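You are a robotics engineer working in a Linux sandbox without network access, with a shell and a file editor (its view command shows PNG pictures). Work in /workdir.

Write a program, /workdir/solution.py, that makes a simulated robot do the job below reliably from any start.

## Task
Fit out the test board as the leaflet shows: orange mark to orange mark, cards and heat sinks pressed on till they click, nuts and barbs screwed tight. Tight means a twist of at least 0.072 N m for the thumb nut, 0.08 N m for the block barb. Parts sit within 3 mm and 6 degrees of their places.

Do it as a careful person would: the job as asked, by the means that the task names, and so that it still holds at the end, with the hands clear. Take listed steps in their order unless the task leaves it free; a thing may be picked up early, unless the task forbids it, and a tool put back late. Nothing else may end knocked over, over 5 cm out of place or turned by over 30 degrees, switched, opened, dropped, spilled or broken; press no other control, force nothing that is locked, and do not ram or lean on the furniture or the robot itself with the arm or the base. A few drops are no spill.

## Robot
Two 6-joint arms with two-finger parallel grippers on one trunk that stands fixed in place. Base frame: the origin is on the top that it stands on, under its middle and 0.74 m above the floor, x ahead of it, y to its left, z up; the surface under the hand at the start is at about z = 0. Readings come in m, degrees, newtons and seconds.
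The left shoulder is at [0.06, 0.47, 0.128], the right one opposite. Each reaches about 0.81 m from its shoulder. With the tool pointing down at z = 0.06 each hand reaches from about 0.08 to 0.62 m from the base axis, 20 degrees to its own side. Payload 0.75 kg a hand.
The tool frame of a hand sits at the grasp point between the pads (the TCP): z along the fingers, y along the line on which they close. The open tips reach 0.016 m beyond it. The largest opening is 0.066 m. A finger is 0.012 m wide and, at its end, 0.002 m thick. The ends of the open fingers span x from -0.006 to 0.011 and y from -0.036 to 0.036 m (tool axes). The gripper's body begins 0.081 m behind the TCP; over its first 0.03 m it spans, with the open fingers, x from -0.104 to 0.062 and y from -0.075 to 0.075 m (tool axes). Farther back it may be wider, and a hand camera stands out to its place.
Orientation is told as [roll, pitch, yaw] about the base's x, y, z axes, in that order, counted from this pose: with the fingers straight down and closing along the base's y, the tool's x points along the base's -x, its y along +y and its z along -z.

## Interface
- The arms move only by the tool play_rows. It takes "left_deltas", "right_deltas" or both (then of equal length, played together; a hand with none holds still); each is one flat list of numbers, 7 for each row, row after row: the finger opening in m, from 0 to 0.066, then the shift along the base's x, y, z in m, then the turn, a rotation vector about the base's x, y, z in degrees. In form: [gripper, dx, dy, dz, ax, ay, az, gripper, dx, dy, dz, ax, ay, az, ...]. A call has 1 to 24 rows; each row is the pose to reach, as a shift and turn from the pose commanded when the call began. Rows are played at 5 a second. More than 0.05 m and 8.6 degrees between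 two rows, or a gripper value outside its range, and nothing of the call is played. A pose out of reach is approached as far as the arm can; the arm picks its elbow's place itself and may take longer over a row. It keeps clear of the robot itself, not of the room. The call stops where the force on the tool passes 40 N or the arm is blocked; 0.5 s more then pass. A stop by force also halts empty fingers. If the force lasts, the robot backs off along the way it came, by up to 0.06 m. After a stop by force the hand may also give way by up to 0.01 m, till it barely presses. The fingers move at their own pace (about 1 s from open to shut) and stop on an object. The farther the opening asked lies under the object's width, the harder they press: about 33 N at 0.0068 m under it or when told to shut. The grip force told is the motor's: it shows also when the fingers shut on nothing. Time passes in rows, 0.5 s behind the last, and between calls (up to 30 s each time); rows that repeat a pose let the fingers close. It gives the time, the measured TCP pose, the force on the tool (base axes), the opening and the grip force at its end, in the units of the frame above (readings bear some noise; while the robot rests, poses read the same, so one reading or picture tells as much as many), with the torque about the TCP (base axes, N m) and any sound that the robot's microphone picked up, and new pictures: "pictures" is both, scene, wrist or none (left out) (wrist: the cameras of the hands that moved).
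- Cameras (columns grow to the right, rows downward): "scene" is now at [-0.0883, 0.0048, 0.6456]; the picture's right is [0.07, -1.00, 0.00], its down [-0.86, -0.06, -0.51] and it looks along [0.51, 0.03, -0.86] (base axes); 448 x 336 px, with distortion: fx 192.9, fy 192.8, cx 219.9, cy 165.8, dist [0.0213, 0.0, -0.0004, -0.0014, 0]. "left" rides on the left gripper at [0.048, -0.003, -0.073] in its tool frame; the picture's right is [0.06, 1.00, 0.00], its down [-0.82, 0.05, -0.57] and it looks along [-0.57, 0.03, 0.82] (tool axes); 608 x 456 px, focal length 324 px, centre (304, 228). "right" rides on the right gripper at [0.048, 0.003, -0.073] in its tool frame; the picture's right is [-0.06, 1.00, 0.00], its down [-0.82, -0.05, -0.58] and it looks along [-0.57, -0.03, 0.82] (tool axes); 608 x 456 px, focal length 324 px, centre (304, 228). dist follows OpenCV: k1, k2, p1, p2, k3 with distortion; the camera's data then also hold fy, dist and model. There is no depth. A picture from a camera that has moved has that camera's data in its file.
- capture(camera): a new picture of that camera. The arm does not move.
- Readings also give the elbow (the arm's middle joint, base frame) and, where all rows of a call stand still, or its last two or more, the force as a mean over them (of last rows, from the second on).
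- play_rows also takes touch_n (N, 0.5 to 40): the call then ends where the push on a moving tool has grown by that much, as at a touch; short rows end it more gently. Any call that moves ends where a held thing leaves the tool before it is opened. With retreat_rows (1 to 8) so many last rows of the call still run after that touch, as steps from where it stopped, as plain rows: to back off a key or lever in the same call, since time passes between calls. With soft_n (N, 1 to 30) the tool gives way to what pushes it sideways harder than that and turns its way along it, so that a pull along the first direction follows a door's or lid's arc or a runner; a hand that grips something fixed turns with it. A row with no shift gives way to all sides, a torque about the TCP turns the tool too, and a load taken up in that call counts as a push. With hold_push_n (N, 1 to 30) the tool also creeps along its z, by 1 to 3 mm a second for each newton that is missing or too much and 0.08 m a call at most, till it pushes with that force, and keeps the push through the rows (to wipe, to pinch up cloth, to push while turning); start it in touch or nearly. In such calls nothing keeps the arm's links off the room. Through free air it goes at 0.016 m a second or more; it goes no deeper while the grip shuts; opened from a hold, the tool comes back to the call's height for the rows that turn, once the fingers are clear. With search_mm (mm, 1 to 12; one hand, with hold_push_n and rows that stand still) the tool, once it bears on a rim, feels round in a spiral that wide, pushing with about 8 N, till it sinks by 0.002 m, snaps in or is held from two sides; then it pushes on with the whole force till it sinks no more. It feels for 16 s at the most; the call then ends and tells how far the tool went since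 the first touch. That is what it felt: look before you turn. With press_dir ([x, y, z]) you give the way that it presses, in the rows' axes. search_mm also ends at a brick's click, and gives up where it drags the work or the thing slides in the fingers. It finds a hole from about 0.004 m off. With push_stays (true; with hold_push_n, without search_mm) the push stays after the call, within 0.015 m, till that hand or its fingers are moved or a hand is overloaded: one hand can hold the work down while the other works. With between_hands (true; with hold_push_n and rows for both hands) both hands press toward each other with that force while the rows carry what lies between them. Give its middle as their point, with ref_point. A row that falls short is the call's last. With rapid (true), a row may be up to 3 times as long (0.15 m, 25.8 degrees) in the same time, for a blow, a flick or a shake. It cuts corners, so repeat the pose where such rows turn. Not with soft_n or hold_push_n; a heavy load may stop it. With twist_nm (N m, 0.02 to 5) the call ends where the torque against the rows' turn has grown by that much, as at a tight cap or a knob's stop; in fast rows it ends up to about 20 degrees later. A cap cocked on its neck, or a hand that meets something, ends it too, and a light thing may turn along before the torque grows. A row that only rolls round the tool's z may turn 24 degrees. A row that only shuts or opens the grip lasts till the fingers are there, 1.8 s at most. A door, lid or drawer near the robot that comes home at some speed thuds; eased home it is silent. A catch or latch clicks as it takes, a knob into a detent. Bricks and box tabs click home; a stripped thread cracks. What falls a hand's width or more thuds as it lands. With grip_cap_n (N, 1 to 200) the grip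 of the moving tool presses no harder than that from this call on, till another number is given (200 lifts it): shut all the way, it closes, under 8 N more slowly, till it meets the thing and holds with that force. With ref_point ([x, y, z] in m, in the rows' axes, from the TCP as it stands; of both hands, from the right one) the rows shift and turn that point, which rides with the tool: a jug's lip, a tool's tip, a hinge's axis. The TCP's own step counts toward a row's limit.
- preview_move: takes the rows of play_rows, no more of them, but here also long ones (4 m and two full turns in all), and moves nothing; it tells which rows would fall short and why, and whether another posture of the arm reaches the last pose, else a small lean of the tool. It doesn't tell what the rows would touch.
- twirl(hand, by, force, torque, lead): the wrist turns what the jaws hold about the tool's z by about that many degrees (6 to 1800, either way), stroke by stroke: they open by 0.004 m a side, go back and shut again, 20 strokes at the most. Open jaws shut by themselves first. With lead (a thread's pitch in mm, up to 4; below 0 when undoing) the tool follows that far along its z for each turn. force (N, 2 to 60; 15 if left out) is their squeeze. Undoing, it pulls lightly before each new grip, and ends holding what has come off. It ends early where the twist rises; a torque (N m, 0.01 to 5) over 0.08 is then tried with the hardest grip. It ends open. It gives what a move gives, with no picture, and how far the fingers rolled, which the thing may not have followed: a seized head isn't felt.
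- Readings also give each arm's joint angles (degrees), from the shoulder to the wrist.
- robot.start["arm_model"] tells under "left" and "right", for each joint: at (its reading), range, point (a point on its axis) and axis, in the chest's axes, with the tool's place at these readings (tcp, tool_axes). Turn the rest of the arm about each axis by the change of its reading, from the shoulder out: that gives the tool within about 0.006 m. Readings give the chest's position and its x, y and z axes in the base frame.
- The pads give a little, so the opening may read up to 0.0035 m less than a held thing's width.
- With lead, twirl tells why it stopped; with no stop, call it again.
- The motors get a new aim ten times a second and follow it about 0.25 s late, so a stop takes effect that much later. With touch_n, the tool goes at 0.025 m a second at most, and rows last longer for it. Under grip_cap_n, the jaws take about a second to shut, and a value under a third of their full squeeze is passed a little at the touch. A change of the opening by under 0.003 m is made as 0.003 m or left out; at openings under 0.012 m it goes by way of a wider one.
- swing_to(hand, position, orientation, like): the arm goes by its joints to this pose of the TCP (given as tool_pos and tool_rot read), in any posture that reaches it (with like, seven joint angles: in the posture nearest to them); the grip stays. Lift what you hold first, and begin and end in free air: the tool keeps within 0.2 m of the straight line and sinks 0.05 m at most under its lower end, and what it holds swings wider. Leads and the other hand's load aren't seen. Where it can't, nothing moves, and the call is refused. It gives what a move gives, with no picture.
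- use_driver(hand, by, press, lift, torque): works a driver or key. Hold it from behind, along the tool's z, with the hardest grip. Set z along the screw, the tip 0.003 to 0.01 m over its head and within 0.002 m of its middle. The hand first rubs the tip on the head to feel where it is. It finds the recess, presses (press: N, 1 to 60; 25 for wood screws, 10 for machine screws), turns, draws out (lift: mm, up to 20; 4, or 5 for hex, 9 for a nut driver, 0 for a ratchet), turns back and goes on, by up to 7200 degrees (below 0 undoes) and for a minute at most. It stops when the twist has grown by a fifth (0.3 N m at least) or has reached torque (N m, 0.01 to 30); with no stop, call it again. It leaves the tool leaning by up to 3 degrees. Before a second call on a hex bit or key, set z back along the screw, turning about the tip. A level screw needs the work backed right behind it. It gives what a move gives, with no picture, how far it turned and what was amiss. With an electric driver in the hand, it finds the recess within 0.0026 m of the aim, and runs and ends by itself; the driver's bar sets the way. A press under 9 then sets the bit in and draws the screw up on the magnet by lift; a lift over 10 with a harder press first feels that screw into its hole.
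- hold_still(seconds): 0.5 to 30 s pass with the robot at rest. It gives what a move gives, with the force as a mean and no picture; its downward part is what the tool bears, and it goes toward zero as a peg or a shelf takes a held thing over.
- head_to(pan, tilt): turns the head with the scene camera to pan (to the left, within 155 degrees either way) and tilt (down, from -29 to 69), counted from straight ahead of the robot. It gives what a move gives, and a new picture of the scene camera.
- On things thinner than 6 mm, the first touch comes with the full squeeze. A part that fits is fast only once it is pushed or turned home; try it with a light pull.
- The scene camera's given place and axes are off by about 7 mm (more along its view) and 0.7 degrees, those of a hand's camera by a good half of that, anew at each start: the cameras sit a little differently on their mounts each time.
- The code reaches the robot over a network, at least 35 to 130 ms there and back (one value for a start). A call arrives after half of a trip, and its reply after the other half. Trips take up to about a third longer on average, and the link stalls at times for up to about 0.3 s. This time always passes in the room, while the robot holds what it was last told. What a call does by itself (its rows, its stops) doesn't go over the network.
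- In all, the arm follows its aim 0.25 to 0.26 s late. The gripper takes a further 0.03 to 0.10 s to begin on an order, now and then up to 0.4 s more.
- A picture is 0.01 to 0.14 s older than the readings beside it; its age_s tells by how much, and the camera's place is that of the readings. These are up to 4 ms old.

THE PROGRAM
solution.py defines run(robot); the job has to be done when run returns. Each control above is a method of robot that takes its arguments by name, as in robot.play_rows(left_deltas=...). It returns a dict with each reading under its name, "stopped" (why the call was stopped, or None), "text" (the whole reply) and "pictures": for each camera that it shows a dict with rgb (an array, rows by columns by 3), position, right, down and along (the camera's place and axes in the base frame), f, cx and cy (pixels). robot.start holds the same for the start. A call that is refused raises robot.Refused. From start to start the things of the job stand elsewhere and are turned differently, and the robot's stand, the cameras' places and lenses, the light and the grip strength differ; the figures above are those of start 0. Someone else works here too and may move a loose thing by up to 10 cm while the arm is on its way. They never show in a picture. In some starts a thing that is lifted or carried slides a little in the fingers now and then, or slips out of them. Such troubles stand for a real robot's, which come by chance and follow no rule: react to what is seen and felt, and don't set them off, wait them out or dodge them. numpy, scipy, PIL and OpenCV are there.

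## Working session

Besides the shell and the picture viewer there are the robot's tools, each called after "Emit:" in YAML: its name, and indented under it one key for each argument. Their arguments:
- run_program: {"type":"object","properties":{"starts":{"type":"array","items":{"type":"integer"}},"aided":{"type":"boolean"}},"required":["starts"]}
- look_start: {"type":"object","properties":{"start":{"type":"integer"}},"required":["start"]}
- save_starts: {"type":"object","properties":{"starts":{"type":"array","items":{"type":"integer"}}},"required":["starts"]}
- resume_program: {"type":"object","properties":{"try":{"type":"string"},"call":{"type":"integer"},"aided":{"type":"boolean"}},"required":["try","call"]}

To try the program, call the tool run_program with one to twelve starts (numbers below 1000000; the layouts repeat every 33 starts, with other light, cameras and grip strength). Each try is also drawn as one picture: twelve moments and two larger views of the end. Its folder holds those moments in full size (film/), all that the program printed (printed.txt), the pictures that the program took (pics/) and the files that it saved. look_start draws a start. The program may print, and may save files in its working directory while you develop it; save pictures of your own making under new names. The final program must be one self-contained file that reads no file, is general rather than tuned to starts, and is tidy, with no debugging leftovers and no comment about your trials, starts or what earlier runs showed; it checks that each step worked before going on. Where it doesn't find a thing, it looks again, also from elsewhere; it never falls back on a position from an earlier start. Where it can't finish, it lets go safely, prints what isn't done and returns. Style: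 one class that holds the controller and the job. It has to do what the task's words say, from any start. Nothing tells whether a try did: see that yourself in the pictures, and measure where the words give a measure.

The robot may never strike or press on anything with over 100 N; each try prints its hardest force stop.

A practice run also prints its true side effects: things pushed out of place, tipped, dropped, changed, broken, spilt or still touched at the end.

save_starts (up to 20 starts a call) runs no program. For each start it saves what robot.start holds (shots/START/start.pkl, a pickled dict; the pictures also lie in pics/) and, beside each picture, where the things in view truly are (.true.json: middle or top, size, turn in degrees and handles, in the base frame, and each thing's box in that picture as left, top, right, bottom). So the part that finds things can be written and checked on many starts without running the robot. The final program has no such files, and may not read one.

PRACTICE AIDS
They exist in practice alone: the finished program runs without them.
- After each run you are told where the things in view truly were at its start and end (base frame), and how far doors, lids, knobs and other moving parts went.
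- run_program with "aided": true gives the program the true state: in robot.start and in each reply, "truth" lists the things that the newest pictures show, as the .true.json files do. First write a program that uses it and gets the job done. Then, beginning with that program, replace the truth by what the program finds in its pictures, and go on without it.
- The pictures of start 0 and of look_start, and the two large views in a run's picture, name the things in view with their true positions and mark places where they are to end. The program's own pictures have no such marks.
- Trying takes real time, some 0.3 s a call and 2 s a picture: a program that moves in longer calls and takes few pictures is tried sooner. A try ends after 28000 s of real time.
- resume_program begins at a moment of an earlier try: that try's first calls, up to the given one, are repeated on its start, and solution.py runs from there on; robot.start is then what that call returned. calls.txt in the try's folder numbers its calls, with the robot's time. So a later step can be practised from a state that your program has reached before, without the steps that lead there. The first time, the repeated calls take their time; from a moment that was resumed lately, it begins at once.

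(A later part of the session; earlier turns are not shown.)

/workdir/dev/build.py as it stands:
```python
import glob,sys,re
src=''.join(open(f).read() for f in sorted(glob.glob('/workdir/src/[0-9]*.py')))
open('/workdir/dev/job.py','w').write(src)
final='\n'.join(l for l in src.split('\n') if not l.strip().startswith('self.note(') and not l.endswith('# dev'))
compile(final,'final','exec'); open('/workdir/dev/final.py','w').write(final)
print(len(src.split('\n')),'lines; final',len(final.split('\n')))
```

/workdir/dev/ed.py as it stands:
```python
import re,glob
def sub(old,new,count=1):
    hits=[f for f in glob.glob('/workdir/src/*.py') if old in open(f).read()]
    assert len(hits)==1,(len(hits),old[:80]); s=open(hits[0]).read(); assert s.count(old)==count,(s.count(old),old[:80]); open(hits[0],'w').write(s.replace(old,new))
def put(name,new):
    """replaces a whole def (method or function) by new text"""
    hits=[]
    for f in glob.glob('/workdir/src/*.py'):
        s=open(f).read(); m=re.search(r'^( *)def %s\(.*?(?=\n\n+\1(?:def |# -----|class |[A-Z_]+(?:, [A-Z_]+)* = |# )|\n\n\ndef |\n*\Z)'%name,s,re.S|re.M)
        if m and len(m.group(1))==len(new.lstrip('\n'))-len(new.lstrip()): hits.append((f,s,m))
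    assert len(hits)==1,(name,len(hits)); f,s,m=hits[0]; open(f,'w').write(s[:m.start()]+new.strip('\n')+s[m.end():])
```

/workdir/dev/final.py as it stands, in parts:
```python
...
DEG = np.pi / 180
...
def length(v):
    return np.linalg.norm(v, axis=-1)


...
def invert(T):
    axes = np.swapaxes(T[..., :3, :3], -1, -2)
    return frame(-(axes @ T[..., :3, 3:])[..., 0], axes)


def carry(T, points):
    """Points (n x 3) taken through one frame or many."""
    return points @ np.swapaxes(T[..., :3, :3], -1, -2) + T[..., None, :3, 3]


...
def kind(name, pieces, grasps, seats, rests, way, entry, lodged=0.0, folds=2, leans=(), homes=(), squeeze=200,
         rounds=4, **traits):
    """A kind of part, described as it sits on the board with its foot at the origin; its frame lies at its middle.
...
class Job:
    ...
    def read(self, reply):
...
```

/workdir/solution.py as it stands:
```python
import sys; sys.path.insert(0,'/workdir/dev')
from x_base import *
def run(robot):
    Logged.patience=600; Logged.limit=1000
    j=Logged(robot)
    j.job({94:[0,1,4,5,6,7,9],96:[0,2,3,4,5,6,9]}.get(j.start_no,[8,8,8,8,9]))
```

```bash
cd /workdir; cat src/24_parts.py | sed -n 95,208p; sed -n 1,12p src/20_pads.py | cut -c1-200
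```

```text
    return kind('mounting spring', pieces, round_grasps(12, 18, 9, 5, 20), [(x, y, 29.4) for x, y in STUDS],
                [UPRIGHT, ON_SIDE], 'lay', 24.2, folds=0)


def thumb_nut():
    pieces = [*ring(17.6, 4.8, (5, 16), colour='grey')[:2], *ring(11.6, 4.8, (0, 5.1), colour='grey')[::2]]
    return kind('thumb nut', pieces, round_grasps(17.6, 16, 10.5, 7.5, 0), [(x, y, 46.7) for x, y in STUDS],
                [UPRIGHT, ON_SIDE, UPSIDE_DOWN], 'screw', 7, 4.1, folds=0, pitch=0.7, torque=0.072)


def barb():
    pieces = [drum(12.4, (0, 5.5), colour='gold'), drum(19.6, (4.7, 15.9), colour='gold'),
              drum(11.5, (15, 20.8), colour='gold'), mark(circle(9.1, 29), Z), mark(circle(9.5, 0), -Z),
              *[solid(np.vstack([circle(13.3, low), circle(10.9, high)]), 'gold') for low, high in ((19.8, 24.2), (24, 29))]]
    return kind('block barb', pieces, round_grasps(19.6, 29, 10.2, 3.5, 0), [(0, y, 45.6) for y in (22, -22)],
                [UPRIGHT, ON_SIDE], 'screw', 3.9, 3.9, folds=0, rounds=0, pitch=1.3, torque=0.08)


def memory_stick():
    pieces = [box((-46, 63), 6.6, (7, 36), 'grey'), box((-63, -46.1), 6.8, (7, 36), 'orange'),
              box(133.4, 1.3, (0, 31), 'dark'), *[patch((x - 0.8, x + 0.8), 6.6, 36) for x in np.linspace(-36, 53, 10)]]
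    grasps = [grasp for x in (0, -20, 20) for grasp in jaws((x, 0, 28), Y, 6.8, 7, (0, 15, 30), fits=30, cost=abs(x) / 8)]
    grasps += [grasp for x in (-55, 55) for grasp in jaws((x, 0, 28), Y, 6.8, 6, (0, 25, 33, 39, 45, 52, 90), fits=-1, cost=0.5)]
    grasps += [grasp for x in (-40, 0, 40) for y in (-1, 1) for grasp in jaws((x, 0, 18), Z, 36, 2, (0,), y * Y, -1, 1.5)]
    return kind('memory stick', pieces, grasps, [(0, y, 16.8) for y in MEMORY_ROWS],
                [about(X, np.pi / 2), about(X, -np.pi / 2)], 'press', 13, 4.2, folds=1,
                homes=[(-8, y, 22) for y in RACK_ROWS], leans=about(X, np.radians([-50, -22, 0, 22, 50])))


def graphics_card():
    face = frame((0, 0, 39.3), np.array([Y, -Z, -X]).T)
    fans = [mark(circle(size, 15.7, (y, 0)), Z, colour) for y in (-34, 34) for size, colour in ((42, 'dark'), (14, None))]
    pieces = [box(1.6, 150, (13.9, 64), 'dark'), box(1.6, 85, (7.9, 14.4), 'dark'), box(1.6, 85, (0, 8), 'gold'),
              *placed(face, [rounded_box(141.6, 49.2, (0.7, 15.7), 2, 'red'), *fans])]
    grasps = [grasp for y in (0, -20, 20)
              for grasp in jaws((-7.45, y, 54), X, 16.5, 9, (0, 15, 30), fits=30, cost=abs(y) / 15)]
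    grasps += [grasp for y in (-55, 55) for grasp in jaws((-7.45, y, 50), X, 16.5, 9, (0, 45, 90), fits=-1, cost=1)]
    grasps += [grasp for y in (-1, 1) for x in (-1, 1) for aslant in (-0.15, 0, 0.3, 0.6)
               for grasp in jaws((-7.45, 56 * y, 39), Z, 50, 5, (0,), unit((x, -aslant * y, 0)), -1, 1 + abs(aslant))]
    return kind('graphics card', pieces, grasps, [(134, 10, 16)], [ON_OTHER_SIDE, ON_SIDE], 'press', 13.7, 3, folds=1,
                homes=[(125, 260, 36)], leans=about(Y, np.radians([-60, -30, 0, 30, 60, -120, 120])))


# In the leaflet's order.
KINDS = [processor(), heat_sink('long heat sink', 22, 70, 13, 7, 'grey', (92, 45, 16.5)),
         heat_sink('square heat sink', 32, 32, 15, 9, 'gold', (92, -48, 16.5)),
         heat_sink('narrow heat sink', 14, 48, 20, 4, 'blue', (-68, 0, 16.5)),
         water_block(), spring(), thumb_nut(), barb(), memory_stick(), graphics_card()]
SPRING, BARB, MEMORY = KINDS[5], KINDS[7], KINDS[8]
COILS = build([drum(10, (-8, 8), colour='grey', seen=False), *[drum(10.6, (z, z + 1.2)) for z in np.arange(-6.6, 6, 2.4)]], 1)
SMALL_KINDS = [kind for kind in KINDS if not kind.folds]
LARGE_KINDS = [KINDS[k] for k in (9, 4, 8, 3, 2, 1, 0)]


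def between_fingers(kind, tools, rim):
    """From where to where the part extends along the closing line, within the fingers' outline grown by the rim."""
    points = np.float32(np.vstack([kind.model.edges[:, :3], kind.model.skin[::2, :3]]))
    extents = []
    for some in np.array_split(np.float32(invert(tools)), len(tools) // 200 + 1):
        x, y, z = np.moveaxis(carry(some, points), -1, 0)
        inside = (z < TIP + rim) & (np.abs(x - PAD_MIDDLE) < 5 + rim + 0.24 * (TIP - z))
        extents.append(np.c_[np.where(inside, y, 99).min(1), np.where(inside, y, -99).max(1)])
    return np.vstack(extents).T


def stray_grasps(kind, random, count):
    """Listed grasps, shifted and turned at random on the faces that they close on, and set askew to them.

    Gives the listed ones' numbers, the tool's frames when shut and before that, and the skews."""
    numbers, pads = random.integers(len(kind.grasps), size=count), frame((PAD_MIDDLE, 0, TIP - 4))
    shifts, skews = random.normal(size=(2, count, 3)) * (1, 0, 1) * random.random((2, count, 1))
    shut = kind.tool[numbers] @ pads @ frame(shifts * (2 + 0.2 * kind.radius)) @ about(Y, random.uniform(0, 7, count))
    return numbers, shut @ invert(pads), shut @ turn(skews * 18 * DEG) @ invert(pads), length(skews) * 18 * DEG


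def rivals_of(kind):
    """The kinds that may be taken for this one from afar."""
    return [kind] if kind.folds else SMALL_KINDS


def at_home(kind, poses):
    """At which of the poses the part stands in a groove of its rack."""
    return (length(poses[:, None, :3, 3] - kind.homes[:, :3, 3]) < 6).any(1) & (poses[:, 2, 2] > 0.985)


def proud_of(kind, pose, seat):
    """How far a part stands over its seat: a round one at its middle, any other at its highest corner."""
    rises = (carry(pose, kind.model.corners) - carry(seat, kind.model.corners))[:, 2]
    return rises.max() if kind.folds else rises.mean()


def on_table(kind, poses):
    return raised(poses, -carry(poses, kind.model.corners)[..., 2:].min(-2))


def right_way_up(kind, poses):
    """A spring is alike at both ends, so it is never noted as upside down."""
    return np.where((poses[..., 2:3, 2:3] < -0.5) & (kind is SPRING), poses @ UPSIDE_DOWN, poses)


def spins_of(kind):
    """The turns about its z axis that leave a part as it was."""
    count = kind.folds or 24
    return about(Z, np.arange(count) * 2 * np.pi / count)


def levelled(kind, pose):
    """The pose, with a round part's y axis level; and that set straight on its nearest rest."""
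    if not kind.folds:
        pose = facing(pose[:3, 2], np.cross(Z, pose[:3, 2]) + 0.3 * Y * (abs(pose[2, 2]) > 0.98), pose[:3, 3])
        pose = pose @ about(Z, np.pi * (pose[2, 0] > 0.5))
    ups = np.vstack([kind.rests[:, 2, :3], -kind.rests[:, 2, :3], Z]) @ pose[:3, :3].T
    up = ups[np.argmax(ups[:, 2])]
    return pose, nudged(pose, np.r_[0, 0, 0, unit(np.cross(up, Z)) * np.arccos(min(up[2], 1))])


# ------------------------------------------------------------------------------------ the board and the room

BOARD_TOP = 14.8
# x, y of the solder pads in the board's print; the cameras find their place by them.
PADS = np.array("""
-78.6 -101.8 -79.5 -98.4 -79.5 -95.9 -76.0 -26.3 -79.7 7.6 -77.5 16.5 -78.3 55.8 -76.0 63.7 -76.6 66.1 -73.6 -88.6
-72.1 -72.4 -72.1 -69.6 -73.3 -57.1 -65.2 -45.5 -65.2 -39.6 -66.2 -32.2 -72.8 63.9 -71.0 68.1 -59.7 -96.0 -62.7 -89.5
-58.6 -73.0 -55.9 -73.0 -64.2 -61.8 -55.4 -56.1 -63.0 -26.7 -56.5 -22.5 -59.5 -15.4 -56.3 8.4 -52.0 -90.7 -46.2 -60.2
-51.4 -45.4 -48.8 -40.7 -46.4 -17.8 -51.8 31.3 -48.3 33.9 -51.2 66.9 -41.4 -116.6 -37.4 -110.1 -38.9 -92.4 -43.2 -92.4
-42.8 -58.4 -36.2 -39.6 -42.7 -34.7 -43.0 -28.9 -35.7 -28.9 -35.6 -21.4 -40.4 -20.5 -37.4 -14.7 -42.7 4.0 -42.1 23.3
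```

```bash
cd /workdir/dev; python3 - <<'E'
import ast,collections
src=open('final.py').read(); t=ast.parse(src)
st=collections.Counter(); ld=collections.Counter()
for n in ast.walk(t):
    if isinstance(n,ast.Attribute): (st if isinstance(n.ctx,ast.Store) else ld)[n.attr]+=1
    if isinstance(n,ast.Call) and getattr(n.func,'id','')=='Record':
        for k in n.keywords:
            if k.arg: st[k.arg]+=1
print('attrs never read',[a for a in st if not ld[a]])
for f in ast.walk(t):
    if isinstance(f,ast.FunctionDef):
        s={n.id for n in ast.walk(f) if isinstance(n,ast.Name) and isinstance(n.ctx,ast.Store)}|{a.arg for a in f.args.args}
        l={n.id for n in ast.walk(f) if isinstance(n,ast.Name) and isinstance(n.ctx,ast.Load)}
        u=s-l-{'_','self'}
        if u: print(f.name,u)
top={n.id for b in t.body if isinstance(b,ast.Assign) for n in ast.walk(b) if isinstance(n,ast.Name) and isinstance(n.ctx,ast.Store)}
L={n.id for n in ast.walk(t) if isinstance(n,ast.Name) and isinstance(n.ctx,ast.Load)}
print('globals unused',top-L)
E
grep -n "arm.squeeze\|arm.torque" final.py; awk 'length>130{print FILENAME": "FNR": "length}' final.py
```

```text
attrs never read ['edgy', 'knotty']
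volume_of {'level'}
globals unused set()
1271:                arm.squeeze = reply[f'{arm.name}_gripper_force']
1273:                arm.torque = np.array(reply[f'{arm.name}_ft_torque'])
final.py: 576: 137
final.py: 1032: 131
final.py: 1788: 135
final.py: 2018: 136
final.py: 2021: 132
```

```bash
cd /workdir/dev; grep -n "edgy\|knotty" final.py; grep -n "def volume_of" -A16 final.py; grep -n "squeeze\b" final.py | cut -c1-150; grep -n "\.torque" final.py | cut -c1-150; for n in 576 1032 1788 2018 2021; do sed -n ${n}p final.py; done; grep -n "\.seen\b" final.py | wc -l
```

```text
1018:    edgy = np.uint8(length(spread[..., :2]) > 0.15)
1019:    edges = view.fields[1].reshape(*edgy.shape, 2) * edgy[..., None] / np.float32(127)
1021:    view.edgy = cv2.dilate(255 * edgy, np.ones((7, 7), np.uint8))
1022:    view.knotty = np.uint8(np.clip(850 * (spread[..., 2] - length(spread[..., :2])), 0, 255))
1159:    knots = cv2.GaussianBlur(volume_of(views, 'knotty', region, np.array([10, 16, 26])).max(0), (0, 0), 1.3)
1201:    volume = volume_of(views, 'edgy', region + CELL * reach * np.array([[-1], [1]]), LEVELS)
1144:def volume_of(views, name, region, levels):
1145-    """The mean of one of the pictures' maps, from 0 to 1, in the cells of the region at each of the levels."""
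1146-    shape = tuple((np.ptp(region, axis=0) // CELL).astype(int))
1147-    cells, sums = region[0] + CELL * grid(*map(range, shape)), np.zeros((len(levels), *shape, 2), np.float32)
1148-    for view in views:
1149-        rays = np.c_[cells, np.zeros(len(cells))] - view.pose[:3, 3]
1150-        near = ((length(rays) < 480) & (rays @ view.pose[:3, 2] > 60)).reshape(*shape, 1)
1151-        image = np.dstack([getattr(view, name), np.full_like(view.colours, 255)]) * (view.colours < EXPLAINED)[..., None]
1152-        for level, height in zip(sums, levels[levels < view.pose[2, 3] - 20]):
1153-            level += near * from_above(view, image, region[0], shape, CELL, height)
1154-    return sums[..., 0] / (sums[..., 1] + 100)
1155-
1156-
1157-def knots_in(views, region):
1158-    """The places where edges of all directions meet, as on a small part, and how strongly; strongest first."""
1159-    knots = cv2.GaussianBlur(volume_of(views, 'knotty', region, np.array([10, 16, 26])).max(0), (0, 0), 1.3)
1160-    cells = np.argwhere((knots == cv2.dilate(knots, np.ones((7, 7)))) & (knots > 0.25))
556:def kind(name, pieces, grasps, seats, rests, way, entry, lodged=0.0, folds=2, leans=(), homes=(), squeeze=200,
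574:                  entry=entry, lodged=lodged, folds=folds, leans=leans, squeeze=squeeze, rounds=rounds, foot=-middle[:3, 3],
598:    return kind('processor', pieces, grasps, [(0, 0, 17.8)], [UPRIGHT, UPSIDE_DOWN], 'lay', 2, folds=1, squeeze=20,
1271:                arm.squeeze = reply[f'{arm.name}_gripper_force']
2061:    def shut(self, arm, squeeze):
2062:        self.set_fingers(arm, 0, grip_cap_n=squeeze)
2084:        self.shut(arm, kind.squeeze)
2418:    def regrip(self, arm, pose, squeeze):
2431:        self.shut(arm, squeeze)
1273:                arm.torque = np.array(reply[f'{arm.name}_ft_torque'])
2445:                free = self.roll(arm, arm.q[5] + 70 * DEG, 3, twist_nm=1.6 * kind.torque)
                  long=np.eye(3)[np.argmax(model.corners.max(0))], bulk=bulk[:3, 3], twins=bulk @ turn(np.pi * np.eye(3)) @ invert(bulk),
        view.strokes = np.dstack([cv2.dilate(np.uint8(255 * edge_strength(view, slopes[k] - 2 * slopes[k - 4], tone[..., 1]) ** 2),
            value = share + 0.5 * edges[0] + 0.25 * (tints[0] + home) + 0.04 * (doubt is flat) - 0.03 * max(adrift - 2, 0) * (not home)
            costs = 4 + np.sinh(skews[rows] / (7 * DEG)) + length(carry(invert(tools[rows]), kind.bulk[None])[:, 0, ::2] - (3, 10)) / 15
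                grasp = Record(tool=tools[rows[k]], start=centred[k], width=kind.width[numbers[rows[k]]], span=spans[k], fits=False)
12
```

```bash
cd /workdir; cat > /tmp/x.py <<'E'
from ed import *
sub('''_gripper_force']
''','''_gripper_force']  # dev
''')
sub('''_ft_torque'])
''','''_ft_torque'])  # dev
''')
sub('''bulk=bulk[:3, 3], twins=bulk''','''bulk=bulk[:3, 3],
                  twins=bulk''')
sub('''            value = share + 0.5 * edges[0] + 0.25 * (tints[0] + home) + 0.04 * (doubt is flat) - 0.03 * max(adrift - 2, 0) * (not home)
''','''            value = share + 0.5 * edges[0] + 0.25 * (tints[0] + home) + 0.04 * (doubt is flat)
            value -= 0.03 * max(adrift - 2, 0) * (not home)
''')
sub('''            costs = 4 + np.sinh(skews[rows] / (7 * DEG)) + length(carry(invert(tools[rows]), kind.bulk[None])[:, 0, ::2] - (3, 10)) / 15
''','''            levers = length(carry(invert(tools[rows]), kind.bulk[None])[:, 0, ::2] - (3, 10))
            costs = 4 + np.sinh(skews[rows] / (7 * DEG)) + levers / 15
''')
sub('''width=kind.width[numbers[rows[k]]], span=spans[k], fits=False)''','''width=kind.width[numbers[rows[k]]], span=spans[k],
                               fits=False)''')
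E
cd dev; PYTHONPATH=. python3 /tmp/x.py; python3 build.py; ./py lint.py; sed -n 1030,1036p final.py; cp -r ../src ../src_bak8; cp final.py ../solution.py; cd ..; python3 -c "
import solution; print('ok', [n for n in dir(solution) if isinstance(getattr(solution,n),type) and getattr(solution,n).__module__=='solution'])"; grep -c "dev" solution.py; grep -n "dev" solution.py | head
```

```text
2670 lines; final 2643
undefined set()
self? {'note'}
unused ['run', '__init__', 'run'] []
[ True  True] [] True
        tone = tone_of(view).astype(np.float32)
        across, down = cv2.Sobel(tone, -1, 1, 0, scale=1 / 8), cv2.Sobel(tone, -1, 0, 1, scale=1 / 8)
        slopes = [length(across * float(np.cos(k * np.pi / 8)) + down * float(np.sin(k * np.pi / 8))) for k in range(8)]
        view.strokes = np.dstack([cv2.dilate(np.uint8(255 * edge_strength(view, slopes[k] - 2 * slopes[k - 4], tone[..., 1]) ** 2),
                                             np.ones((3, 3), np.uint8)) for k in range(8)]).reshape(-1, 8)
    return view.strokes

ok ['Job', 'Setback']
0
```

```bash
cd /workdir; sed -i 's/        view.strokes = np.dstack(\[cv2.dilate(np.uint8(255 \* edge_strength(view, slopes\[k\] - 2 \* slopes\[k - 4\], tone\[..., 1\]) \*\* 2),/        strokes = [np.uint8(255 * edge_strength(view, slopes[k] - 2 * slopes[k - 4], tone[..., 1]) ** 2) for k in range(8)]/; s/^                                             np.ones((3, 3), np.uint8)) for k in range(8)\]).reshape(-1, 8)/        view.strokes = np.dstack([cv2.dilate(stroke, np.ones((3, 3), np.uint8)) for stroke in strokes]).reshape(-1, 8)/' src/40_search.py; grep -n "strokes" src/40_search.py; cd dev; python3 build.py; ./py lint.py; cp final.py ../solution.py; rm -rf ../src_bak8; cp -r ../src ../src_bak8; cp final.py /workdir/final_A.py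; md5sum ../solution.py
```

```text
65:def strokes_in(view):
67:    if not hasattr(view, 'strokes'):
71:        strokes = [np.uint8(255 * edge_strength(view, slopes[k] - 2 * slopes[k - 4], tone[..., 1]) ** 2) for k in range(8)]
72:        view.strokes = np.dstack([cv2.dilate(stroke, np.ones((3, 3), np.uint8)) for stroke in strokes]).reshape(-1, 8)
73:    return view.strokes
147:            match = strokes_in(view)[index, np.rint(np.arctan2(*doubled[::-1]) * 4 / np.pi).astype(int)] * shown / 255
2670 lines; final 2643
undefined set()
self? {'note'}
unused ['run', '__init__', 'run'] []
[ True  True] [] True
b874754a8af6ed58dd3d517099a845e8  ../solution.py
```

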